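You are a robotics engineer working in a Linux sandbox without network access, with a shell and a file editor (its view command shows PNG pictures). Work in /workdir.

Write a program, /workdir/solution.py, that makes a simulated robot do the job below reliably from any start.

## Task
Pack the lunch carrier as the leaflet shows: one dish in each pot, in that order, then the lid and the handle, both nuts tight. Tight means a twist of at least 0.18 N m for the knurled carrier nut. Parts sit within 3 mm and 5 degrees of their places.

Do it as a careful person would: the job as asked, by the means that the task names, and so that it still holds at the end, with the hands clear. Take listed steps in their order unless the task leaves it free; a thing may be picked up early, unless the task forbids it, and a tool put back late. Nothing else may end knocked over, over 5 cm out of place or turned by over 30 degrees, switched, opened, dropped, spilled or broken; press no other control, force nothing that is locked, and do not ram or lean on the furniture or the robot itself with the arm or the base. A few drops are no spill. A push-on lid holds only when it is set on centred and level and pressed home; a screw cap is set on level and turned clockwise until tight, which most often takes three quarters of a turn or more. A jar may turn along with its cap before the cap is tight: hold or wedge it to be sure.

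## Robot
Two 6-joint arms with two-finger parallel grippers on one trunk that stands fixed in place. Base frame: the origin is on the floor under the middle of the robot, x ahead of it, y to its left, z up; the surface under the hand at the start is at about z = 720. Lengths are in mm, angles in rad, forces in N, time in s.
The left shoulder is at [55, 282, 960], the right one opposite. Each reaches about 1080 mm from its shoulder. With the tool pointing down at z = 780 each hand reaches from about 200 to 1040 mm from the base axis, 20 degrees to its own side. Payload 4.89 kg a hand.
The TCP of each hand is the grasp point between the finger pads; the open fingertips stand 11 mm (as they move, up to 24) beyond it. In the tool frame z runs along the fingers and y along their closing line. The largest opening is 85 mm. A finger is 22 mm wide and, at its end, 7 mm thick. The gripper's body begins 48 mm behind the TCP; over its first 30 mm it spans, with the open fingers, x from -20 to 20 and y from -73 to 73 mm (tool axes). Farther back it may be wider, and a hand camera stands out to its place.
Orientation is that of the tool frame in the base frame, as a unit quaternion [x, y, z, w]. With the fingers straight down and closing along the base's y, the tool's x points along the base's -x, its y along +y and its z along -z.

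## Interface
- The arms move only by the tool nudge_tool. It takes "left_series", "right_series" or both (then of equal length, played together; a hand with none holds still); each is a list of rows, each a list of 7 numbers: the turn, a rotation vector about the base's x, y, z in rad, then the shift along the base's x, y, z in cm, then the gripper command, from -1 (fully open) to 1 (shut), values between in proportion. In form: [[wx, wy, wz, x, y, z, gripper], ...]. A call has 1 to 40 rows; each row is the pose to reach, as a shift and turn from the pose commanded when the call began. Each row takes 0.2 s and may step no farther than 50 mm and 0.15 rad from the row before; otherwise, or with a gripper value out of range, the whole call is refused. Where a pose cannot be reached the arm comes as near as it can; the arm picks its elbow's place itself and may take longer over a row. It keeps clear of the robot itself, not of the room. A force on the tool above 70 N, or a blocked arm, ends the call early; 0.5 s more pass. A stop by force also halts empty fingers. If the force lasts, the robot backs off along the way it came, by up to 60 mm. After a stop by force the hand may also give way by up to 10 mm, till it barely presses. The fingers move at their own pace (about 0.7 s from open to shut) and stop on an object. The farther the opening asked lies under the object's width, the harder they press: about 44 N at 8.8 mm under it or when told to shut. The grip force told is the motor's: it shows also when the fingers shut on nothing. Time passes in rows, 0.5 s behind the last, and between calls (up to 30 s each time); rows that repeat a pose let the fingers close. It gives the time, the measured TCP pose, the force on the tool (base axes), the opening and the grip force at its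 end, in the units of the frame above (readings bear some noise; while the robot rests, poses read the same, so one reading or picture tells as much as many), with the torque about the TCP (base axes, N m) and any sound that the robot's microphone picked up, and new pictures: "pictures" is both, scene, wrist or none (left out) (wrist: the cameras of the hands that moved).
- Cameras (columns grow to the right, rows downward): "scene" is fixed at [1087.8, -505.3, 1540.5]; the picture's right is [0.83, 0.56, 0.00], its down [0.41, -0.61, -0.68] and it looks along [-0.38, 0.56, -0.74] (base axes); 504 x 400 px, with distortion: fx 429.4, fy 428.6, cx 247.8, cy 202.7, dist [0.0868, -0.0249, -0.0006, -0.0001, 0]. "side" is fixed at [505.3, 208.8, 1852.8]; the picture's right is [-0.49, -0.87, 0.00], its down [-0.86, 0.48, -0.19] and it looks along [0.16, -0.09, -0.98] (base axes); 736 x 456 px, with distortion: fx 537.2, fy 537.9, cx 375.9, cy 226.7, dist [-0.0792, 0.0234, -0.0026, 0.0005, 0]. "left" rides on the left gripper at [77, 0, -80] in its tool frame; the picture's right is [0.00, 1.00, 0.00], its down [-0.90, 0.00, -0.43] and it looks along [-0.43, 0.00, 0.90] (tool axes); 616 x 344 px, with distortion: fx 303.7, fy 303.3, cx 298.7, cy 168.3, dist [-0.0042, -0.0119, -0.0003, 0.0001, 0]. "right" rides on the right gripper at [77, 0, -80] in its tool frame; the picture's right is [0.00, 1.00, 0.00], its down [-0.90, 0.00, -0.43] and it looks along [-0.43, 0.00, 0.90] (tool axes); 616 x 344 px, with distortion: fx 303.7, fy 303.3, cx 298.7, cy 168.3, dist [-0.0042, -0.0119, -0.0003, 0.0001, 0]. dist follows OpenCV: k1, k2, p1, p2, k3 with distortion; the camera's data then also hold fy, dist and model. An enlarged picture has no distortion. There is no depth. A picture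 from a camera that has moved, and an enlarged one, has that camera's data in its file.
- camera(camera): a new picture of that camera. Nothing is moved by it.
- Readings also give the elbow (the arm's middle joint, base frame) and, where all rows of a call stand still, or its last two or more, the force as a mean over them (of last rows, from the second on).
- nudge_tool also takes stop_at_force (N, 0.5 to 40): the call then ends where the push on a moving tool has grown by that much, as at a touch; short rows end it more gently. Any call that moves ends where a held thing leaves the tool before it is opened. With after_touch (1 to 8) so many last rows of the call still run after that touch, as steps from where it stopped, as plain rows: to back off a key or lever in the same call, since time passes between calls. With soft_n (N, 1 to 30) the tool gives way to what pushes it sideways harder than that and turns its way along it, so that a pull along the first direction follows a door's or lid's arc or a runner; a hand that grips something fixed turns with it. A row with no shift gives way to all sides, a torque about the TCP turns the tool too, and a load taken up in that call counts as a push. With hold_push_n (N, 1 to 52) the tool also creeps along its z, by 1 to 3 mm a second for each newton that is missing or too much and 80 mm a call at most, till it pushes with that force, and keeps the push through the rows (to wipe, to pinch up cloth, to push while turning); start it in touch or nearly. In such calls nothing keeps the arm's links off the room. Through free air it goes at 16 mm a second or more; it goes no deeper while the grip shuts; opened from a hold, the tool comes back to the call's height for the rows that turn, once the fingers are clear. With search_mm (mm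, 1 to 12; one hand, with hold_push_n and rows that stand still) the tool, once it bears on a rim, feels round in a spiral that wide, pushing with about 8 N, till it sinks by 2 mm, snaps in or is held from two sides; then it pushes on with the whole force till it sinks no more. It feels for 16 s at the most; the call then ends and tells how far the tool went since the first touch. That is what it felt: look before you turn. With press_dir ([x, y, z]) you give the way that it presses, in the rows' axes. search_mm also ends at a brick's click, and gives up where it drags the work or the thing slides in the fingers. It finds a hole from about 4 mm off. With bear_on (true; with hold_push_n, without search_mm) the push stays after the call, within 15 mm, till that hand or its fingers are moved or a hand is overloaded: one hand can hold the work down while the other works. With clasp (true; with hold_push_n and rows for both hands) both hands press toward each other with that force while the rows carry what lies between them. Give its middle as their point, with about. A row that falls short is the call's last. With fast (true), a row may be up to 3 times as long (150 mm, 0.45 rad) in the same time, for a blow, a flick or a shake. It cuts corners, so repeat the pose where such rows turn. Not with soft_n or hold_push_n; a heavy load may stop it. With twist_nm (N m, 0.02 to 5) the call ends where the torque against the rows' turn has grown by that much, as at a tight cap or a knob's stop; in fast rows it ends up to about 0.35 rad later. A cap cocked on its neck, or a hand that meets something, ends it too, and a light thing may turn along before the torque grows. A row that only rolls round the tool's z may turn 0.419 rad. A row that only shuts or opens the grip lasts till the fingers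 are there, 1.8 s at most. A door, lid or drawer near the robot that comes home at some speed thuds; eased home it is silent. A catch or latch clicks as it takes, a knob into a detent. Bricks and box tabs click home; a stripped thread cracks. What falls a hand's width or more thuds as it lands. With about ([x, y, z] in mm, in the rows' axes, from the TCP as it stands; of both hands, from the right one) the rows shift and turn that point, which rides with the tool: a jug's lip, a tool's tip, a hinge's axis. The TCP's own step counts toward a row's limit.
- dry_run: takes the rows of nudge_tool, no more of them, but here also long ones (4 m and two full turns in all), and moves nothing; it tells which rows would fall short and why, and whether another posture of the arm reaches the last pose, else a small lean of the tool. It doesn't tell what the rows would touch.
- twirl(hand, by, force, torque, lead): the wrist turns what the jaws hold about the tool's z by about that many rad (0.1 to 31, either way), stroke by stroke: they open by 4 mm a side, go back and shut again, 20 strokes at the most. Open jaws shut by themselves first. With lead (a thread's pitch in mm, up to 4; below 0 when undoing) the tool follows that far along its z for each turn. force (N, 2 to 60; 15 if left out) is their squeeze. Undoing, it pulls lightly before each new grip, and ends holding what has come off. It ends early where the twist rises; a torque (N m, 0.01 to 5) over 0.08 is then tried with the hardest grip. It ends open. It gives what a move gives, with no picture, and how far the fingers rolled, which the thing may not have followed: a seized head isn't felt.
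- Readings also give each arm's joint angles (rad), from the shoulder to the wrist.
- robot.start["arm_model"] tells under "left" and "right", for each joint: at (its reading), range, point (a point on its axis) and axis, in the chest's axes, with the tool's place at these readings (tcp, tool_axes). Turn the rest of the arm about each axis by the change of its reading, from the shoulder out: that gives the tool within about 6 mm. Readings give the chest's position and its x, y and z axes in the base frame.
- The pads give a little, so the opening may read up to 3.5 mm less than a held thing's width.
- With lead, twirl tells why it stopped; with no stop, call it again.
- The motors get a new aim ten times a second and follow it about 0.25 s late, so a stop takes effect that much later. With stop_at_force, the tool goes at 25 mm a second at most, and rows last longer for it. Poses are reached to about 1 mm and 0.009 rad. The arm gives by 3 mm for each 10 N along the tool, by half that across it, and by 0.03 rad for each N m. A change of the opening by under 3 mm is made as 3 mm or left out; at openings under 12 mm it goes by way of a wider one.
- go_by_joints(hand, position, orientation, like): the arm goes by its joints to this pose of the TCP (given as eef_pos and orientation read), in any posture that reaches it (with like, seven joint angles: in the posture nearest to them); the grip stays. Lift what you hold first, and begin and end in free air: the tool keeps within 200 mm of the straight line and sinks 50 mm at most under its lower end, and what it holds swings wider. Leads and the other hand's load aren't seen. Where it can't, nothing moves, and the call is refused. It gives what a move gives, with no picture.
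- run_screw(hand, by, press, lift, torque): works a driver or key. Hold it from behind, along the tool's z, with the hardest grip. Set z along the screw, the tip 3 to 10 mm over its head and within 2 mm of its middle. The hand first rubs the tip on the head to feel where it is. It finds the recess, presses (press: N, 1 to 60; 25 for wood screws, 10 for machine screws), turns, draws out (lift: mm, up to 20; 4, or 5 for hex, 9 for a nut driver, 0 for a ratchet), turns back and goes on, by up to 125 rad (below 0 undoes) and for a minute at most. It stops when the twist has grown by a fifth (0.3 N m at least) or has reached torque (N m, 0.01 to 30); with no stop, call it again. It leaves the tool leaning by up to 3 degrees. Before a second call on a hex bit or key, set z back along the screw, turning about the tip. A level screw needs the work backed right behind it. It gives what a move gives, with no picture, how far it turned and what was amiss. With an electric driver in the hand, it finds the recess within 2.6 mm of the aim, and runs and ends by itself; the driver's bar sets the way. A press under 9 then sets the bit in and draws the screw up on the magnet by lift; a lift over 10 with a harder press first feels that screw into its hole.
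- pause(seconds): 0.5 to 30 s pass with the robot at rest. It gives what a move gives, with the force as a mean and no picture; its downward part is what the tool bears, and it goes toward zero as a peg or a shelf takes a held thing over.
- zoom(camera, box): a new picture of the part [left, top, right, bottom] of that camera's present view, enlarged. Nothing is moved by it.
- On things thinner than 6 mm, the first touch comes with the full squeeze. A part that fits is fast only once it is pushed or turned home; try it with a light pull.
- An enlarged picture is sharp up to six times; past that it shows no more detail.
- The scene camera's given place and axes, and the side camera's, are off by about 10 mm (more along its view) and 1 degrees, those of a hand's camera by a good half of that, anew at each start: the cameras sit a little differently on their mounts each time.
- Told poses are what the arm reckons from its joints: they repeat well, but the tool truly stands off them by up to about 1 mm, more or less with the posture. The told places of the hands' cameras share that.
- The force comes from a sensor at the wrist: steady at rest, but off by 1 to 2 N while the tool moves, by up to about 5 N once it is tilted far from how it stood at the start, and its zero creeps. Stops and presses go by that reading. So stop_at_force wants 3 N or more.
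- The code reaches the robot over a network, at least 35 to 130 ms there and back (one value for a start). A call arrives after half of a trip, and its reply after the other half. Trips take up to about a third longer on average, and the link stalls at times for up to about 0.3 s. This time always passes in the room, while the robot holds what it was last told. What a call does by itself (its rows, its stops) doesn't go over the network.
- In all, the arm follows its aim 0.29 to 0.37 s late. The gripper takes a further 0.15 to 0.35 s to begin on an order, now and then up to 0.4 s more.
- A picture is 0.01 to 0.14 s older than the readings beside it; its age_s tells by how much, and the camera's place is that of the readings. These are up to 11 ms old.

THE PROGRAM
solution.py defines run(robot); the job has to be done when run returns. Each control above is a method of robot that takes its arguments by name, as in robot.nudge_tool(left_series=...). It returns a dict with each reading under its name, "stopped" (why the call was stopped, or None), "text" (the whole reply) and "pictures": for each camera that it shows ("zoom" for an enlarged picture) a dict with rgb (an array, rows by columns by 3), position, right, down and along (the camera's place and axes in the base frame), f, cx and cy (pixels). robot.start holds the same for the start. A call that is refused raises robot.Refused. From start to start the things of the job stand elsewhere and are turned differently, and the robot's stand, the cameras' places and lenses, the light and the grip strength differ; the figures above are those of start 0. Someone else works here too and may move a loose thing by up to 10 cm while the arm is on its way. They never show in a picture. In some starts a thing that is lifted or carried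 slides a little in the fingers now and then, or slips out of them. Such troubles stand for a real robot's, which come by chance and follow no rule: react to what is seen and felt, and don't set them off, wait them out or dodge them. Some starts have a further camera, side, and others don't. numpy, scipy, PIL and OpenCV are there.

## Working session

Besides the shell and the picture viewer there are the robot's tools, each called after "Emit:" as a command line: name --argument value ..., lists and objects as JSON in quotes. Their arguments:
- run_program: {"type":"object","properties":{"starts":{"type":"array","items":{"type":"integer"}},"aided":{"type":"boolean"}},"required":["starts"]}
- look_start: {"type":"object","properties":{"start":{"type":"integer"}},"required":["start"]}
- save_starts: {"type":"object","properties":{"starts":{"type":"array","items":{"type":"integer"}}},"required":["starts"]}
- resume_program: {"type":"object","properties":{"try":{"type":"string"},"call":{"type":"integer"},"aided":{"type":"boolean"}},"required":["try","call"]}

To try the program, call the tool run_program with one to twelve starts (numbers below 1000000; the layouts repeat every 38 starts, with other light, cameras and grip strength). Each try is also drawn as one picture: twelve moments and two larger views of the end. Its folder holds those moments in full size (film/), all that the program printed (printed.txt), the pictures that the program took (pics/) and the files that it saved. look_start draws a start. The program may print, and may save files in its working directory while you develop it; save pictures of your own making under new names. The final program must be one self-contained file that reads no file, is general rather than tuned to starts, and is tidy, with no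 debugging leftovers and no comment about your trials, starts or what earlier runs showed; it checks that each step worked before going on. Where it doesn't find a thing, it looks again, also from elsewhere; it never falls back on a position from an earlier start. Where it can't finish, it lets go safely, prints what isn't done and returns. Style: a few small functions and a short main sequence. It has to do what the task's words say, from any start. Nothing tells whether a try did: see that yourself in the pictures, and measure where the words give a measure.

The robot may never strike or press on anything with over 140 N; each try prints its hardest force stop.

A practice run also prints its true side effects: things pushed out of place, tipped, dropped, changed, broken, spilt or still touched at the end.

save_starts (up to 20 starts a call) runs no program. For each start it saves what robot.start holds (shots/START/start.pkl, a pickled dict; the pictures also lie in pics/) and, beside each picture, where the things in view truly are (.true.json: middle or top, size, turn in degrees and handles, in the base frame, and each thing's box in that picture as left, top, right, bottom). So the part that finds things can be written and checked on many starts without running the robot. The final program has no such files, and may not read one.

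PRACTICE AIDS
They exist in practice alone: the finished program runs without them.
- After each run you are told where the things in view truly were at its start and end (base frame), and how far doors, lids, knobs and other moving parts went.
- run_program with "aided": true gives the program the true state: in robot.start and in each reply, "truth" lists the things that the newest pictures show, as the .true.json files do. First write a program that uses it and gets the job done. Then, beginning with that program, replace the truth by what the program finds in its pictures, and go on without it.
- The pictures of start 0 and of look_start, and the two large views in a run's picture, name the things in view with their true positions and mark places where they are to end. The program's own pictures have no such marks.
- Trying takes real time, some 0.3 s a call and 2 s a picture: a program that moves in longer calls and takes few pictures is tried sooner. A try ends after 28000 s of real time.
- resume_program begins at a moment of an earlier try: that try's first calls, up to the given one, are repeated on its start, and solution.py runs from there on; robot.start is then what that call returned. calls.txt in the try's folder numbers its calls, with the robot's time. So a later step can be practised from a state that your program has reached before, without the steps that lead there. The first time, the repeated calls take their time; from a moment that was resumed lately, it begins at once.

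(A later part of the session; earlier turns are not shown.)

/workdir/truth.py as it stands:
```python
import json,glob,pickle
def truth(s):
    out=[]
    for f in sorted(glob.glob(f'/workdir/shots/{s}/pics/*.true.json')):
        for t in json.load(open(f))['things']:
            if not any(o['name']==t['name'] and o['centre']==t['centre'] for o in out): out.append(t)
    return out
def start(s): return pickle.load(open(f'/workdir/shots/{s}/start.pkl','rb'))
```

```bash
cd /workdir && cat src/c_hand.py
```

```text
# ---------------------------------------------------------------- the arms

SAFE_HEIGHT = BOARD + 255       # here the hand and its load clear everything
LONGEST, MOST_SPIN, MOST_LEAN = 810, 2.35, 1.2
FINEST = 0.42                   # mm a pixel: pictures are enlarged no further


def attitude(T):
    """The tool's lean from straight down, about x and y, and its spin about the vertical."""
    lean = swing(-Z, T[:3, 2])
    return np.r_[lean[:2], heading(pose(turn=-lean) @ T @ DOWN)]


def tool(place, lean_x=0, lean_y=0, spin=0):
    return pose(place, (lean_x, lean_y, 0)) @ turned(spin) @ DOWN


def backed(T, length):
    return T @ pose(-length * Z)


class Hand:
    def __init__(self, robot, side):
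        self.robot, self.side, self.out = robot, side, 1 if side == 'left' else -1
        self.shoulder = np.add(robot.start['chest position'], robot.start['arm_model'][side]['point'][0])
        self.read(robot.start)
        self.opening = 85
        self.lens = robot.start['pictures'][side]
        self.camera = inv(self.T) @ camera_pose(self.lens)
        self.mount, self.wood = np.eye(4), None     # the camera's error in place, and its colour of wood

    def read(self, reply):
        place, turn, self.moment, self.width = (reply[f'{self.side}_{name}']
                                                for name in ('eef_pos', 'orientation', 'moment', 'grip_width'))
        self.T = pose(place, Rotation.from_quat(turn).as_rotvec())

    def wrist(self, T):
        """The wrist's three joints for this pose, from the tool to the forearm."""
        last = T[:3, 3] - 242 * T[:3, 2]
        x, y, _ = last - self.shoulder
        bearing = math.atan2(y, x) + self.out * math.asin(134 / max(math.hypot(x, y), 134))
        across = np.array([-math.sin(bearing), math.cos(bearing), 0])
        middle = last - 100 * unit(np.cross(T[:3, 2], across))
        return np.array([last, middle, middle + self.out * 134 * across])

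    def stretch(self, T):
        return norm(self.wrist(T)[2] - self.shoulder)

    def strain(self, T):
        """How awkward this pose is. The wrist is kept in from the left, where the table meets a wall."""
        *lean, spin = attitude(T)
        stretch = self.stretch(T)
        if stretch > LONGEST or abs(spin) > MOST_SPIN or norm(lean) > MOST_LEAN:
            return math.inf
        return (max(stretch - 765, 0) + max(self.wrist(T)[0, 1] - 330, 0)) / 25 + 0.3 * abs(spin) + 1.5 * norm(lean)

    def eased(self, T):
        """The pose, leaning as much as it takes to be in reach."""
        axis = unit(np.cross(T[:3, 3] - self.shoulder, Z))
        leans = [pose(T[:3, 3], lean * axis) @ pose(turn=rotvec(T)) for lean in np.arange(0, 0.9, 0.03)]
        return next((U for U in leans if self.stretch(U) <= LONGEST), leans[-1])

    def play(self, steps, **guard):
        """Runs through these (pose, opening) steps in one call. Tells why it stopped, if it did."""
        rows = [np.r_[rotvec(T @ inv(self.T)), (T - self.T)[:3, 3] / 10,
                      np.clip(1 - (opening - 0.4) / 42.55, -1, 1)].tolist() for T, opening in steps]
        reply = self.robot.nudge_tool(**{self.side + '_series': rows}, **guard)
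        self.read(reply)
        self.opening = steps[-1][1]
        return reply['stopped']

    def grip(self, opening):
        if opening != self.opening:
            self.play([(self.T, opening)] * 2)

    def go(self, goal, step=40, touch=None):
        """Moves straight to the goal, by step mm a row. With touch, tells whether that force ended the move."""
        for _ in range(12):
            here, there = (np.r_[T[:3, 3], attitude(T)] for T in (self.T, goal))
            count = math.ceil(max(distance(self.T, goal) / step, norm((there - here)[3:]) / 0.14, 1))
            line = np.linspace(here, there, count + 1)[1:21]
            steps = [(tool(p[:3], *p[3:]), self.opening) for p in line]
            stopped = self.play(steps + steps[-1:], **({'stop_at_force': touch} if touch else {}))
            if stopped and 'left the tool' not in stopped:
                if touch:
                    return True
                raise Trouble(f'the {self.side} arm was stopped: {stopped}')
            if not stopped and count == len(line):
                break
        if distance(self.T, goal) > 6:
            raise Trouble(f'the {self.side} arm fell short')
        return False

    def aloft(self, T):
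        return self.eased(raised(T, max(SAFE_HEIGHT - T[2, 3], 0)))

    def travel(self, goal):
        """Goes up, across and down."""
        if norm((goal - self.T)[:2, 3]) > 40:
            for T in (self.T, goal):
                if T[2, 3] < SAFE_HEIGHT - 5:
                    self.go(self.aloft(T))
        self.go(goal)

    def park(self):
        home = tool((420, 330 * self.out, SAFE_HEIGHT + 65))
        if distance(self.T, home) > 10:
            self.travel(home)

    def look(self, points=None, margin=12):
        """A picture, enlarged about these points if any are given."""
        size = np.array(self.lens['rgb'].shape[1::-1])
        middle, share = size / 2, 1
        if points is not None:
            seen = apply(inv(self.T @ self.camera @ self.mount), points)
            scale = self.lens['f'] / np.maximum(seen[:, 2:], 20)
            pixels = seen[:, :2] * scale + (self.lens['cx'], self.lens['cy'])
            low, high = np.clip([pixels.min(axis=0) - margin * scale.mean(), pixels.max(axis=0) + margin * scale.mean()],
                                0, size)
            middle, share = (low + high) / 2, np.clip(max(*(high - low) / size, FINEST * scale.mean()), 1 / 6, 1)
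        corner = np.clip(middle - share * size / 2, 0, size - share * size)
        reply = self.robot.zoom(camera=self.side, box=np.r_[corner, corner + share * size].round(2).tolist())
        return View(reply['pictures']['zoom'], self)

    def calibrate(self, kind, foot):
        """Finds how the camera truly sits, from pictures of one part. Tells whether that worked."""
        low = foot + 215 * Z
        stations = [tool(low, spin=spin) for spin in (0, 2, -2)] + [tool(low + 185 * Z)]
        for spin, pitch in ((0, 0.5), (self.out * math.pi / 2, -0.3)):
            aimed = turned(spin) @ turned(pitch, Y) @ DOWN
            stations.append(pose(foot + kind.middle - apply(aimed @ self.camera, (430 - 150 * max(pitch, 0)) * Z)) @ aimed)
        self.travel(stations[0])
        views = []
        for station in stations:
            self.go(self.eased(station))
            views.append(self.look(foot + circle(78, 20), 25))
        T = fit(kind, views, align(kind, views, pose(foot), with_mount=True), with_mount=True)
        T = fit(kind, views, best_spin(kind, views[:3], T), (5, 4, 3, 2, 2), with_mount=True)
        if match(kind, views, T) < 0.7:
            self.mount = np.eye(4)
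            return False
        return True
```

```bash
cd /workdir && cat src/d_job.py
```

```text
# ---------------------------------------------------------------- knowing where things are

SURVEY = {'left': (320, 110), 'right': (-440, -270, -90)}       # the y of each survey picture
STEREO = ((-50, -90), (-50, 90)), ((15, -45), (-125, 45))       # pairs of stations about a part


class Table:
    """The two hands and all the parts, with what is known of their places."""

    def __init__(self, robot):
        self.hands = [Hand(robot, side) for side in ('left', 'right')]
        self.frame, self.lid, self.handle = Part(FRAME), Part(LID), Part(HANDLE)
        self.pots, self.nuts = [Part(POT) for _ in DISHES], [Part(NUT), Part(NUT)]
        self.dishes = [Part(kind) for kind in DISHES]
        self.parts = [self.frame, *self.pots, self.lid, self.handle, *self.dishes[::-1], *self.nuts]
        self.flat_places = []

    def others(self, part):
        return [other for other in self.parts if other is not part and other.known]

    def call_on(self, hand):
        """Gets the other hand out of this one's way."""
        for other in self.hands:
            if other is not hand:
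                other.park()

    def survey(self, round):
        views = []
        for hand in self.hands:
            self.call_on(hand)
            for y in SURVEY[hand.side]:
                hand.travel(hand.eased(tool((600 + 70 * round, y - 35 * round * hand.out, 1100), 0, 0.1 + 0.1 * round)))
                views.append(hand.look())
            if hand.wood is None:
                hand.wood = wood_colour([view for view in views if view.hand is hand])
        return views

    def calibrate(self, views):
        """Each hand's camera is checked on a pot or the lid, one that stands near the robot."""
        marks = [(kind, foot) for kind, count in ((POT, 5), (LID, 1))
                 for foot in islice(sightings(kind, views, BOARD), count) if foot[1] < 370]
        for hand in self.hands[::-1]:
            self.call_on(hand)
            marks.sort(key=lambda mark: norm(mark[1][:2] - (550, 250 * hand.out)))
            if not any(hand.calibrate(*mark) for mark in marks[:3]):
                raise Trouble(f'the {hand.side} camera could not be calibrated')

    def mark(self, part):
        """What the part is told by: a loaded frame by its topmost pot, lid or handle."""
        load = [other for other in self.parts if other.on is part and other.kind.eared]
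        return max(load, key=lambda other: other.local[2, 3], default=part)

    def measure(self, part, views):
        """The part's pose in these views, and how well it matches."""
        mark, guess = self.mark(part), part.T
        T, score = recognise(mark.kind, [view.behind(self.others(mark)) for view in views], mark.T)
        if mark is part:
            return T, score
        results = []
        for part.T in (pose((*T[:2, 3], guess[2, 3]), heading(nearest_spin(FRAME, T, guess)) * Z), guess):
            T = fit(FRAME, [view.behind(self.others(part)) for view in views], part.T, free=(0, 0, 1, 1, 1, 1))
            results.append((T, match(FRAME, views, T)))
        return max(results, key=lambda result: result[1])

    def examine(self, part, hand=None, pairs=STEREO):
        """Measures the part from two sides, near where it is thought to be. Gives the views if it is there."""
        x, y, _ = part.middle
        hand = hand or min(self.hands, key=lambda hand: norm(hand.shoulder - part.middle))
        self.call_on(hand)
        middle = np.array([min(x, 900), min(y, max(240, y - 130)), SAFE_HEIGHT + 45.0 * (part.points[:, 2].max() > 800)])
        excess = max(hand.stretch(tool(middle + (-50, -90 * hand.out, 0))) - LONGEST, 0)
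        middle[:2] += min(excess, 60) * unit(hand.shoulder[:2] - middle[:2])
        for pair in pairs:
            views = []
            for station in sorted((tool(middle + (*step, 0)) for step in pair), key=lambda T: distance(T, hand.T)):
                hand.travel(hand.eased(station))
                views.append(hand.look(np.vstack([part.points, self.mark(part).points]), 22))
            T, score = self.measure(part, views)
            if score > GOOD_MATCH:
                part.T = nearest_spin(part.kind, T, part.T)
                return views
        return None

    def spot(self, part, views):
        """Examines the likeliest places in the survey till the part is found."""
        mark = self.mark(part)
        rise = 0 if mark is part else mark.local[2, 3]
        taken = [other.middle[:2] for other in self.others(part) if other.on is not part]
        feet = sightings(mark.kind, views, BOARD + rise)
        for foot in islice((foot for foot in feet if all(norm(foot[:2] - t) > 30 for t in taken)), 5):
            part.on, part.local = None, pose(foot - rise * Z)
            if self.examine(part, pairs=STEREO[:1]):
                return True
        part.local = None
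        return False

    def find(self, parts, views=None):
        for round in range(3):
            views = views or self.survey(round)
            parts, views = [part for part in parts if not self.spot(part, views)], None
            if not parts:
                return
        raise GiveUp(f'the {parts[0].kind.name} is not to be found')

    def see(self, part, hand=None):
        """Measures the part anew. If it has gone it is looked for, and the step in hand starts over."""
        views = self.examine(part, hand)
        if not views:
            self.find([part])
            raise Trouble(f'the {part.kind.name} was not where it had been')
        return views

    def take_stock(self):
        views = self.survey(0)
        self.calibrate(views)
        self.find(self.parts, views)
        self.pots.sort(key=lambda pot: distance(pot.T, self.frame.T))
        self.nuts.sort(key=lambda nut: nut.T[1, 3])
        self.flat_places = [part.T for part in (*self.pots, self.lid, self.handle) if tilt(part.T) < 0.01]


# ---------------------------------------------------------------- moving the parts

APPROACH, LIFT = 70, 40
PEEK = {LID: (-25, 0, 0), HANDLE: (0, 25, 0)}       # tool shifts that bring a rod into sight past the part
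NUDGES = (0, 0), (0, 0), (0, 1.1), (0, -1.1), (1.1, 0), (-1.1, 0)


def awkwardness(hand, part, solids, T, grasp, opening, rise):
    """The cost of holding the part at T by this grasp and lifting it; infinite where that cannot be done."""
    at = T @ grasp
    strain = hand.strain(at)
    if strain == math.inf or max(hand.stretch(backed(at, APPROACH)), hand.stretch(raised(at, rise))) > LONGEST:
        return math.inf
    points, wrist = gripper(opening)[1], hand.wrist(at)
    heights = apply(at, points)[:, 2]
    floor = np.where(points[:, 2] > -30, apply(T, part.kind.points)[:, 2].min() + 1.5, BOARD + 12)
    if (heights < floor).any() or wrist[:, 2].min() < BOARD + 80:
        return math.inf
    swept = np.vstack([apply(backed(at, length), points) for length in (0, APPROACH / 2, APPROACH)])
    room = min(clearance(solids, swept[swept[:, 2] < SAFE_HEIGHT - 30]), clearance(solids, wrist) - 60)
    return strain + 8 / room if room > 1 else math.inf


def plan(table, part, goals, rise, daring):
    """The best hand and grasp to bring the part to one of the goals: (hand, grasp, start, goal)."""
    kind, options = part.kind, []
    starts, ends = ([T @ turned(a) for T in poses for a in around(kind.spins)] for poses in ([part.T], goals))
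    at_start, at_end = (solids_of([other for other in table.others(part) if other.on is not part
                                   and min(distance(other.T, T) for T in poses) < 380]) for poses in ([part.T], goals))

    def best(poses, solids, opening, lift):
        costs = [awkwardness(hand, part, solids, T, grasp, opening, lift) + daring * np.random.random() for T in poses]
        return min(costs), int(np.argmin(costs))

    for hand in table.hands:
        for swivel, spin, lean, axis in kind.grip.ways:
            grasp = kind.grip.pose(swivel, spin, lean, axis)
            take, start = best(starts, at_start, kind.grip.wide, LIFT)
            leave, end = best(ends, at_end, kind.grip.loose, rise) if take < math.inf else (math.inf, 0)
            options.append((take + leave + 2 * abs(lean) + 3 * abs(math.sin(swivel)), hand, grasp, starts[start], ends[end]))
    cost, *choice = min(options, key=lambda option: option[0])
    return choice if cost < math.inf else None


def take(table, hand, part, grasp, start):
    kind, part.T = part.kind, start
    views = table.see(part, hand)
    if distance(part.T, start) > 8 or norm(rotvec(inv(start) @ part.T)) > 0.25:
        raise Trouble(f'the {kind.name} has shifted')
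    hand.grip(kind.grip.wide)
    hand.travel(backed(part.T @ grasp, APPROACH))
    views.append(hand.look(part.points).behind(table.others(part)))
    T = settle(kind, views, part.T)
    if match(kind, views, T) < FAIR_MATCH:
        raise Trouble(f'the {kind.name} has shifted')
    part.T = T
    hand.go(backed(T @ grasp, 32))
    if hand.go(T @ grasp, step=3, touch=4) and distance(hand.T, T @ grasp) > 3:
        raise Trouble(f'the fingers met something beside the {kind.name}')
    hand.grip(kind.grip.squeeze)
    part.rest_on(hand)
    part.home = T
    if abs(hand.width - kind.grip.width) > (3.5 if kind.eared else 7):
        raise Trouble(f'the fingers missed the {kind.name}')


def pick(table, hand, part, grasp, start):
    take(table, hand, part, grasp, start)
    hand.go(raised(hand.T, LIFT), step=15)


def check_load(table, hand, part):
    """Measures how the part sits in the fingers and where the frame's rods stand, in one picture."""
    frame, kind = table.frame, part.kind
    view = hand.look()
    free = (0, 0, 0, 1, 1, 1) if kind in DISHES else (1, 1, kind is not HANDLE, 1, 1, 1)
    T = fit(kind, [view], part.T, free=free)
    if match(kind, [view], T) < 0.8:
        T = max(T, fit(kind, [view], align(kind, [view], part.T, 24), free=free), key=lambda T: match(kind, [view], T))
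    if match(kind, [view], T) < FAIR_MATCH:
        raise Trouble(f'the {kind.name} has slipped')
    part.T = T
    view.behind(table.others(frame))
    T = fit(FRAME, [view], frame.T, (6, 4, 3, 2), (0, 0, 0, 1, 1, 0))
    if match(FRAME, [view], T) < FAIR_MATCH:
        raise Trouble('the frame has shifted')
    frame.T = T


def hover_height(kind, seat):
    """How far above its seat a part is checked. Dishes pass between the rods."""
    return max(140 - seat[2, 3], 45) if kind in DISHES else ROD_TOP + 14 - seat[2, 3]


def insert(table, hand, part, seat):
    """Lowers the held part along the rods to its seat, a pose in the frame."""
    frame, kind, hover = table.frame, part.kind, hover_height(part.kind, seat)

    def aim(lift, nudge=(0, 0)):
        return frame.T @ pose((*nudge, lift)) @ seat @ inv(part.local)

    def lift():
        return (inv(frame.T) @ part.T)[2, 3] - seat[2, 3]

    if kind in DISHES:
        free, stages = 36, [(6, 4), (0, 1.5)]
    else:
        meeting = ROD_TOP - seat[2, 3] - kind.entry
        free, stages = meeting + 4, [(meeting - 5, 1.2), (5, 5), (-1.5, 1.5)]
    for nudge in NUDGES:
        hand.travel(aim(hover) @ pose(PEEK.get(kind, (0, 0, 0))))
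        check_load(table, hand, part)
        hand.go(aim(hover - 4, nudge))
        hand.go(aim(free, nudge), step=20)
        for height, step in stages:
            if hand.go(aim(height, nudge), step, touch=4):
                break
        if lift() < 2.5:
            return
        hand.go(raised(hand.T, hover - lift()), step=10)
    raise Trouble(f'the {kind.name} does not go home')


def set_down(hand, part, place):
    """Lowers the held part till it stands at this pose, or touches something."""
    goal = place @ inv(part.local)
    hand.travel(raised(goal, LIFT))
    if not hand.go(raised(goal, 8), step=4, touch=4):
        hand.go(raised(goal, -2), step=1.5, touch=3)


def release(hand, part, onto=None):
    hand.grip(part.kind.grip.loose)
    part.rest_on(onto)
    hand.go(raised(hand.T, 35), step=12)
    hand.go(hand.aloft(hand.T))
    hand.grip(85)


def let_go(table):
    """Puts back what a hand still holds, and raises the hands."""
    for hand in table.hands:
        for part in table.parts:
            if part.on is hand:
                set_down(hand, part, part.home)
                release(hand, part)
        if hand.T[2, 3] < SAFE_HEIGHT - 5:
            hand.go(backed(hand.T, 25), step=10)
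            hand.go(hand.aloft(hand.T))
        hand.grip(85)


def seated(table, part, seat):
    M = inv(table.frame.T @ seat) @ part.T
    loose = part.kind in DISHES
    return norm(M[:2, 3]) < (4.5 if loose else 3) and abs(M[2, 3]) < (5 if loose else 3) and tilt(M) < 0.14


def carry(table, part, seat, daring):
    """Brings the part to its seat or, if no grasp serves both ends, stands it upright in a better place."""
    choice = plan(table, part, [table.frame.T @ seat], hover_height(part.kind, seat), daring)
    if choice:
        hand, grasp, start, end = choice
        seat = inv(table.frame.T) @ end
        table.see(table.frame, hand)
        pick(table, hand, part, grasp, start)
        insert(table, hand, part, seat)
        release(hand, part, table.frame)
        return hand
    solids = solids_of(table.others(part))
    places = [pose(T[:3, 3]) for T in table.flat_places
              if clearance(solids, apply(pose(T[:3, 3]), part.kind.points)) > 20]
    places.sort(key=lambda T: max(hand.stretch(T @ DOWN) for hand in table.hands))
    choice = plan(table, part, places[:3], LIFT, daring)
    if not choice:
        raise Trouble(f'no way to grasp the {part.kind.name}')
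    hand, grasp, start, end = choice
    pick(table, hand, part, grasp, start)
    set_down(hand, part, end)
    release(hand, part)
    return hand


def pack(table, part, seat):
    """Works at the part till it is seen in its seat."""
    hand, troubles = None, 0
    for attempt in range(9):
        try:
            if attempt:
                let_go(table)
                table.see(table.frame, hand)
                table.see(part, hand)
            if seated(table, part, seat):
                return part.rest_on(table.frame)
            hand = carry(table, part, seat, 0.7 * troubles)
        except Trouble as trouble:
            print(f'Trying again: {trouble}.')
            hand, troubles = None, troubles + 1
    raise GiveUp(f'the {part.kind.name} could not be put in its place')


def packing_list(table):
    """The leaflet's order: each part with its seat in the frame."""
    for level, (pot, food) in enumerate(zip(table.pots, table.dishes)):
        yield pot, pose((POT_SEAT + level * POT_STEP) * Z)
        yield food, pose((POT_SEAT + level * POT_STEP + POT_FLOOR) * Z)
    yield table.lid, pose(LID_SEAT * Z)
    yield table.handle, pose(HANDLE_SEAT * Z)
    left = math.copysign(1, table.frame.T[1, 0])
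    for nut, side in zip(table.nuts, (-left, left)):
        yield nut, pose((side * ROD_X, 0, NUT_START))
```

```bash
cd /workdir && cat src/e_nuts.py src/f_main.py; cat dev/wrap.py dev/build.py dev/lib.py
```

```text
# ---------------------------------------------------------------- turning the nuts

STROKE = 0.5        # the fingers clear the handle within this angle, either way
SNUG, FIRM, AMPLE = 0.13, 0.24, 0.38        # twists in N m; the task asks for 0.18


class Turner:
    """A hand at a nut on its rod. It turns the nut in short strokes and holds it in between,
    so that the carrier does not turn along with the other nut."""

    def __init__(self, table, hand, nut):
        self.handle, self.hand, self.nut = table.handle, hand, nut
        self.snug = self.tight = False
        nut.local = pose(nut.local[:3, 3]) @ turned(math.pi * (nut.local[0, 3] > 0))    # camera outward
        leans = [x * X + y * Y for x in np.linspace(-0.3, 0.3, 21) for y in np.linspace(-0.4, 0, 14)]
        self.grasp = min((NUT.grip.pose(0, 0, norm(lean), unit(lean)) for lean in leans), key=self.awkwardness)

    def awkwardness(self, grasp):
        stretch = max(self.hand.stretch(self.nut.T @ turned(a) @ grasp) for a in (-STROKE, 0, STROKE))
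        return max(stretch + 5 - LONGEST, 0) + norm(grasp[:2, 2] * (30, 60))

    def at(self, angle, lift=0):
        return raised(self.nut.T @ turned(angle) @ self.grasp, lift)

    def on_thread(self, angle):
        return self.at(angle, (angle - STROKE) / math.tau * NUT_PITCH), self.hand.opening

    def measure(self, lift=0):
        """Measures the nut from both ends of the stroke."""
        hand, nut, views = self.hand, self.nut, []
        hand.grip(NUT.grip.loose)
        for angle in (-STROKE, STROKE):
            hand.travel(hand.eased(self.at(angle, lift)))
            views.append(hand.look(nut.points, 8).behind([self.handle]))
        T = fit(NUT, views, nut.T, (6, 5, 4, 3, 2, 2), (0, 0, 0, 1, 1, 1))
        if match(NUT, views, T) < FAIR_MATCH:
            raise Trouble('a nut is not where it had been')
        nut.T = T

    def take_hold(self, opening):
        self.hand.grip(NUT.grip.loose)
        self.hand.go(self.at(STROKE))
        self.hand.grip(opening)
        if abs(self.hand.width - NUT.grip.width) > 2.5:
            raise Trouble('the fingers missed a nut')

    def arrive(self):
        self.measure(30)
        self.hand.go(self.hand.eased(self.at(0, 20)))
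        if self.hand.go(self.at(0), step=3, touch=4):
            raise Trouble('the fingers met something beside a nut')
        self.measure()
        self.take_hold(NUT.grip.squeeze)

    def run_down(self):
        """One quick, light stroke, which ends where the nut comes to bear."""
        self.take_hold(NUT.grip.squeeze)
        self.snug = bool(self.hand.play([self.on_thread(a) for a in np.linspace(STROKE, -STROKE, 9)[1:]], twist_nm=SNUG))
        self.nut.local[2, 3] = max(self.nut.local[2, 3] - STROKE / math.pi * NUT_PITCH, NUT_SEAT - 1)

    def twist(self, angle):
        self.hand.play([self.on_thread(angle)] * 5)
        return self.hand.moment[2]

    def tighten(self):
        """One slow stroke with the hardest grip. The nut is tight when it withstands the twist."""
        self.hand.grip(NUT.grip.loose)
        self.hand.go(self.at(STROKE))
        zero, twists = self.twist(STROKE), []
        self.take_hold(0)
        for angle in np.linspace(STROKE, -STROKE, 26)[1:]:
            twists.append(self.twist(angle) - zero)
            self.tight = len(twists) > 3 and (min(twists[-4:]) > FIRM or min(twists[-2:]) > AMPLE)
            if self.tight:
                return


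def face_robot(table, daring):
    """Turns the carrier by its handle, if need be, so that each hand has one rod on its side."""
    frame, handle = table.frame, table.handle
    skew = heading(frame.T) % math.pi - math.pi / 2
    if abs(skew) < 0.45:
        return
    choice = plan(table, handle, [handle.T @ turned(-skew)], 0, daring)
    if not choice:
        raise Trouble('no way to grasp the handle')
    hand, grasp, start, end = choice
    take(table, hand, handle, grasp, start)
    start, held = frame.T, inv(frame.T) @ hand.T
    for angle in np.linspace(0, heading(inv(handle.T) @ end), 7)[1:]:
        frame.T = start @ turned(angle)
        hand.go(frame.T @ held)
    release(hand, handle, frame)
    raise Trouble('the carrier had to be turned first')


def turn_nuts(table):
    """Both nuts go down in step, or the first would lever up the lid."""
    nuts = sorted(table.nuts, key=lambda nut: -nut.T[1, 3])
    turners = [Turner(table, hand, nut) for hand, nut in zip(table.hands, nuts)]
    try:
        for turner in turners:
            turner.arrive()
        for _ in range(55):
            for turner in turners:
                if not turner.snug:
                    turner.run_down()
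                elif not turner.tight and all(each.snug for each in turners):
                    turner.tighten()
    finally:
        for hand in table.hands:
            hand.grip(NUT.grip.loose)
    for turner in turners:
        turner.measure()
        if not turner.tight or turner.nut.local[2, 3] > NUT_SEAT + 2.5:
            raise Trouble('a nut is not down and tight')


def fasten(table):
    for attempt in range(5):
        try:
            let_go(table)
            table.see(table.frame)
            face_robot(table, 0.7 * attempt)
            return turn_nuts(table)
        except Trouble as trouble:
            print(f'Trying again: {trouble}.')
    raise GiveUp('the nuts could not be tightened')


def withdraw(table):
    for _ in range(3):
        try:
            let_go(table)
            for hand in table.hands:
                hand.park()
            return
        except Trouble as trouble:
            print(f'Trying again: {trouble}.')


def run(robot):
    table = Table(robot)
    try:
        table.take_stock()
        for part, seat in packing_list(table):
            pack(table, part, seat)
        fasten(table)
        print('The carrier is packed, and both nuts are tight.')
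    except (GiveUp, Trouble, robot.Refused) as reason:
        print(f'The job is not done: {reason}.')
    withdraw(table)


# ================= development wrapper =================
import pickle as _pickle, time as _time, sys as _sys
np.set_printoptions(precision=2, suppress=True, linewidth=200)
_S = dict(clock=0, calls=0, pics=0, truth=[], log=[], table=None)
_F = open('log.txt', 'w'); _print = print
def _log(*a): _print('[%4d %5.0f p%d]' % (_S['calls'], _S['clock'], _S['pics']), *a, file=_F); _F.flush()
def print(*a): _log('>>>', *a); _print('[%d]' % _S['calls'], *a)
class _Spy:
    def __init__(s, r): s._r = r; s.start = r.start; s.Refused = r.Refused
    def __getattr__(s, n):
        def call(**kw):
            r = getattr(s._r, n)(**kw); _S['calls'] += 1; _S['clock'] = r.get('clock', _S['clock']); _S['last'] = r
            if r.get('pictures'): _S['pics'] += 1; _S['truth'] = r.get('truth', [])
            extra = [l for l in r['text'].split('\n') if l and not l.startswith(('left_', 'right_', 'chest', 'clock', 'left j', 'right j', 'stopped'))] if n == 'nudge_tool' else []
            if r.get('stopped') or extra:
                side = 'left' if 'left_series' in kw else 'right'
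                _log('   stop', side, (r.get('stopped') or '')[:60], r[side + '_eef_pos'], r[side + '_wrist_force'], r[side + '_grip_width'], str(extra)[:150])
            return r
        return call
def _err(kind, T):
    c = apply(T, kind.middle); ts = [t for t in _S['truth'] if t['name'].endswith(kind.name)]
    s = '%s yaw %.1f tilt %.1f' % (T[:3, 3].round(1), math.degrees(math.atan2(T[1, 0], T[0, 0])), math.degrees(tilt(T)))
    if not ts: return s
    t = min(ts, key=lambda t: norm(c - t['centre']))
    return s + ' ERR %s yaw %.1f tilt %.1f' % ((c - t['centre']).round(1), (math.degrees(math.atan2(T[1, 0], T[0, 0])) - t['yaw'] + 90) % 180 - 90 if kind.eared else 0, math.degrees(tilt(T)) - t['tilt'])
_View = View.__init__
def _vi(s, picture, hand):
    _View(s, picture, hand); s.n = _S['calls']
    _S.setdefault('pix', {})[s.n] = dict(picture, rgb=cv2.imencode('.png', picture['rgb'])[1], side=hand.side, T=hand.T, width=hand.width)
View.__init__ = _vi
def _keep(tag, kind, views, T0, T, score):
    _S['log'].append(dict(tag=tag, kind=kind.name, views=[(v.n, v.hand.mount, v.hidden_by) for v in views], T0=T0, T=T, score=score, truth=_S['truth']))
_recognise = recognise
def recognise(kind, views, guess):
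    t0 = _time.process_time(); T, score = _recognise(kind, views, guess); _keep('rec', kind, views, guess, T, score)
    _log(' see', kind.name, views[0].hand.side, 'match %.2f' % score, _err(kind, T), '%.1fs' % (_time.process_time() - t0)); return T, score
_cal = Hand.calibrate
def _calibrate(s, kind, foot):
    ok = _cal(s, kind, foot); _log('calibrate', s.side, kind.name, foot, ok, s.mount[:3, 3], np.degrees(rotvec(s.mount))); return ok
Hand.calibrate = _calibrate
_plan = plan
def plan(table, part, goals, *a):
    t0 = _time.process_time(); c = _plan(table, part, goals, *a)
    _log('PLAN', part.kind.name, len(goals), c and (c[0].side, attitude(c[2] @ c[1]), attitude(c[3] @ c[1])), '%.1fs' % (_time.process_time() - t0)); return c
_match = match
def match(kind, views, T):
    q = _match(kind, views, T); who = _sys._getframe(1).f_code.co_name
    if who in ('check_load', 'take', 'calibrate', 'measure'):
        _keep(who, kind, views, T, T, q); _S.setdefault('q', []).append('%s %.2f' % (kind.name, q))
        if who != 'check_load': _log('  ', who, kind.name, '%.2f' % q, _err(kind, T))
    return q
_check_load = check_load
def check_load(table, hand, part):
    a, b = part.T, table.frame.T; _S['q'] = []
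    try: _check_load(table, hand, part)
    finally: _log('   load', _S['q'][-2:], 'w', hand.width, 'd', (inv(a) @ part.T)[:3, 3], np.degrees(rotvec(inv(a) @ part.T)), 'frame d', (table.frame.T - b)[:2, 3], '|', _err(part.kind, part.T).split('ERR')[-1], '|', _err(FRAME, table.frame.T).split('ERR')[-1])
_release = release
def release(hand, part, onto=None):
    _log('   release', part.kind.name, (inv(onto.T) @ part.T)[:3, 3] if onto else part.T[:3, 3], 'gf', _S['last'].get(hand.side + '_grip_force')); _release(hand, part, onto)
def _state(table):
    idx = {id(p): i for i, p in enumerate(table.parts)}
    return dict(parts=[(p.local, idx.get(id(p.on))) for p in table.parts], pots=[idx[id(p)] for p in table.pots], nuts=[idx[id(p)] for p in table.nuts],
                hands=[(h.mount, h.wood, h.opening) for h in table.hands], flat=table.flat_places)
_pack = pack
def pack(table, part, seat):
    if part.on is table.frame and _RESUME: return
    _S.setdefault('states', {})[_S['calls']] = _state(table); _log('PACK', part.kind.name); _pack(table, part, seat); _S['states'][_S['calls']] = _state(table)
_tighten = Turner.tighten; _twist = Turner.twist
def _tw(s, a):
    m = _twist(s, a); _S['tw'].append(m); return m
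def _ti(s):
    _S['tw'] = []
    try: _tighten(s)
    finally: _log('tighten', s.hand.side, 'strokes', getattr(s, 'n', 0), ' '.join('%.2f' % (m - _S['tw'][0]) for m in _S['tw'][1:]), s.tight)
    if s.tight: print('tight', s.hand.side, getattr(s, 'n', 0), '%.2f' % (max(_S['tw']) - _S['tw'][0]))
    s.n = getattr(s, 'n', 0) + (len(_S['tw']) - 1) / 25
_down = Turner.run_down
def _rd(s): _down(s); s.n = getattr(s, 'n', 0) + 1
Turner.twist, Turner.tighten, Turner.run_down = _tw, _ti, _rd
_fasten = fasten
def fasten(table):
    _S.setdefault('states', {})[_S['calls']] = _state(table); _log('FASTEN'); _fasten(table); _log('nuts', [n.local[:3, 3] for n in table.nuts])
_stock = Table.take_stock
def _take_stock(table):
    _S['table'] = table
    if not _RESUME: return _stock(table)
    st = _pickle.loads(_RESUME)
    for p, (local, on) in zip(table.parts, st['parts']): p.local, p.on = (None if local is None else np.array(local)), None if on is None else table.parts[on]
    table.pots, table.nuts = [table.parts[i] for i in st['pots']], [table.parts[i] for i in st['nuts']]
    for h, (m, w, o) in zip(table.hands, st['hands']): h.mount, h.wood, h.opening = np.array(m), np.array(w), o
    table.flat_places = [np.array(T) for T in st['flat']]
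Table.take_stock = _take_stock
_run = run
def run(robot):
    if _RESUME:
        for k, v in _pickle.loads(_START).items(): robot.start.setdefault(k, v)
        if 'left' not in (robot.start.get('pictures') or {}) or 'right' not in robot.start['pictures']:
            robot.start['pictures'] = {s: robot.camera(camera=s)['pictures'][s] for s in ('left', 'right')}
    try: _run(_Spy(robot))
    finally:
        print('END %.0f s' % _S['clock']); _pickle.dump({k: _S.get(k) for k in ('log', 'pix', 'states')}, open('log.pkl', 'wb'))
"""build.py [dev [RUN CALL]] : concatenates src into solution.py"""
import sys,glob,pickle,numpy as np
s=''.join(open(f).read() for f in sorted(glob.glob('/workdir/src/*.py')))
if len(sys.argv)>1:
    s+=open('/workdir/dev/wrap.py').read(); res=st=None
    def plain(x):
        if isinstance(x,np.ndarray): return x.tolist()
        if isinstance(x,dict): return {k:plain(v) for k,v in x.items()}
        if isinstance(x,(list,tuple)): return [plain(v) for v in x]
        return x
    if len(sys.argv)>3:
        res=pickle.dumps(plain(pickle.load(open(f'/workdir/runs/{sys.argv[2]}/log.pkl','rb'))['states'][int(sys.argv[3])]))
        s0=pickle.load(open('/workdir/shots/0/start.pkl','rb')); st=pickle.dumps({k:s0[k] for k in('arm_model','chest position')})
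    s+=f'_RESUME={res!r}\n_START={st!r}\n'
    if len(sys.argv)>4: s+=open(sys.argv[4]).read()
open('/workdir/solution.py','w').write(s); compile(s,'solution.py','exec'); print(len(s.split('\n')),'lines')
import sys,glob,pickle,time,os
os.environ.setdefault('OMP_NUM_THREADS','1'); os.environ.setdefault('OPENBLAS_NUM_THREADS','1')
sys.path.insert(0,'/workdir')
for f in sorted(glob.glob('/workdir/src/*.py')): exec(compile(open(f).read(),f,'exec'))
from truth import truth
np.set_printoptions(precision=2,suppress=True,linewidth=200)
class FakeHand:
    def __init__(s): s.mount=np.eye(4); s.wood=np.zeros(3)
def kind_of(name):
    for k in [FRAME,POT,LID,HANDLE,NUT]+DISHES:
        if name.endswith(k.name): return k
def tpose(t): return pose([*t['centre'][:2],t['centre'][2]-t['size'][2]/2],Z*math.radians(t['yaw']))
def load6(run):
    hands={'left':FakeHand(),'right':FakeHand()}; out=[]
    for e in pickle.load(open(run+'/log.pkl','rb')):
        pic=dict(e['pic']); pic['rgb']=cv2.imdecode(pic['rgb'],1)
        if e['tag']=='pair':
            k=norm(np.array(e['t']['centre'])-pic['position'])/pic['f']/float(os.environ.get('MMPX',0.42))
            if k<1:
                pic['rgb']=cv2.resize(pic['rgb'],None,fx=k,fy=k,interpolation=cv2.INTER_AREA); pic['f']*=k; pic['cx']=(pic['cx']+.5)*k-.5; pic['cy']=(pic['cy']+.5)*k-.5
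        h=hands[e['side']]; h.T=np.eye(4); h.T[:3,:3]=e['R']; h.T[:3,3]=e['p']; h.width=e['w']
        v=View(pic,h); v.rgb=pic['rgb']; v.tag,v.t,v.side=e['tag'],e['t'],e['side']; out.append(v)
    return out
def draw(kind,T,v,scale=1,im=None):
    if im is None: im=cv2.resize(v.rgb,None,fx=scale,fy=scale,interpolation=cv2.INTER_CUBIC)
    for p in trace(kind,T,v)[1]: cv2.circle(im,tuple(np.round(((p+.5)*scale-.5)*16).astype(int)),12,(255,0,255),-1,cv2.LINE_AA,4)
    return im
def tile(ims,out,cols=3):
    h=max(i.shape[0] for i in ims); w=max(i.shape[1] for i in ims)
    W=np.zeros((h*((len(ims)+cols-1)//cols),w*cols,3),np.uint8)
    for k,i in enumerate(ims): W[h*(k//cols):h*(k//cols)+i.shape[0],w*(k%cols):w*(k%cols)+i.shape[1]]=i
    if os.path.exists(out): os.remove(out)
    cv2.imwrite(out,W[...,::-1])
def loadlog(run):
    L=pickle.load(open('/workdir/runs/'+run+'/log.pkl','rb')); cache={}
    def view(n,mount,hidden):
        pic=dict(L['pix'][n]); pic['rgb']=cv2.imdecode(pic['rgb'],1)
        h=FakeHand(); h.T,h.width,h.mount,h.side=pic['T'],pic['width'],mount,pic['side']
        v=View(pic,h); v.rgb=pic['rgb']; v.hidden_by=hidden; v.n=n; return v
    for e in L['log']:
        e['get']=lambda e=e:[view(*x) for x in e['views']]; e['run']=run; e['K']=kind_of(e['kind']); e['n']=e['views'][-1][0]
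        ts=[t for t in e['truth'] if t['name'].endswith(e['kind'])]
        e['t']=min(ts,key=lambda t:norm(apply(e['T'],e['K'].middle)-t['centre'])) if ts else None
    return L['log']
def crop(kind,T,v,size=400,marks=True,pad=1.35):
    p=v.project(apply(T,kind.points)); c=(p.max(0)+p.min(0))/2; r=(p.max(0)-p.min(0)).max()/2*pad; k=size/2/r
    im=cv2.warpAffine(v.rgb,np.array([[k,0,size/2-k*c[0]],[0,k,size/2-k*c[1]]]),(size,size),flags=cv2.INTER_CUBIC)
    if marks:
        for q in trace(kind,T,v)[1]: cv2.circle(im,tuple(np.round(((q-c)*k+size/2)*16).astype(int)),20,(255,0,255),-1,cv2.LINE_AA,4)
    return im
```

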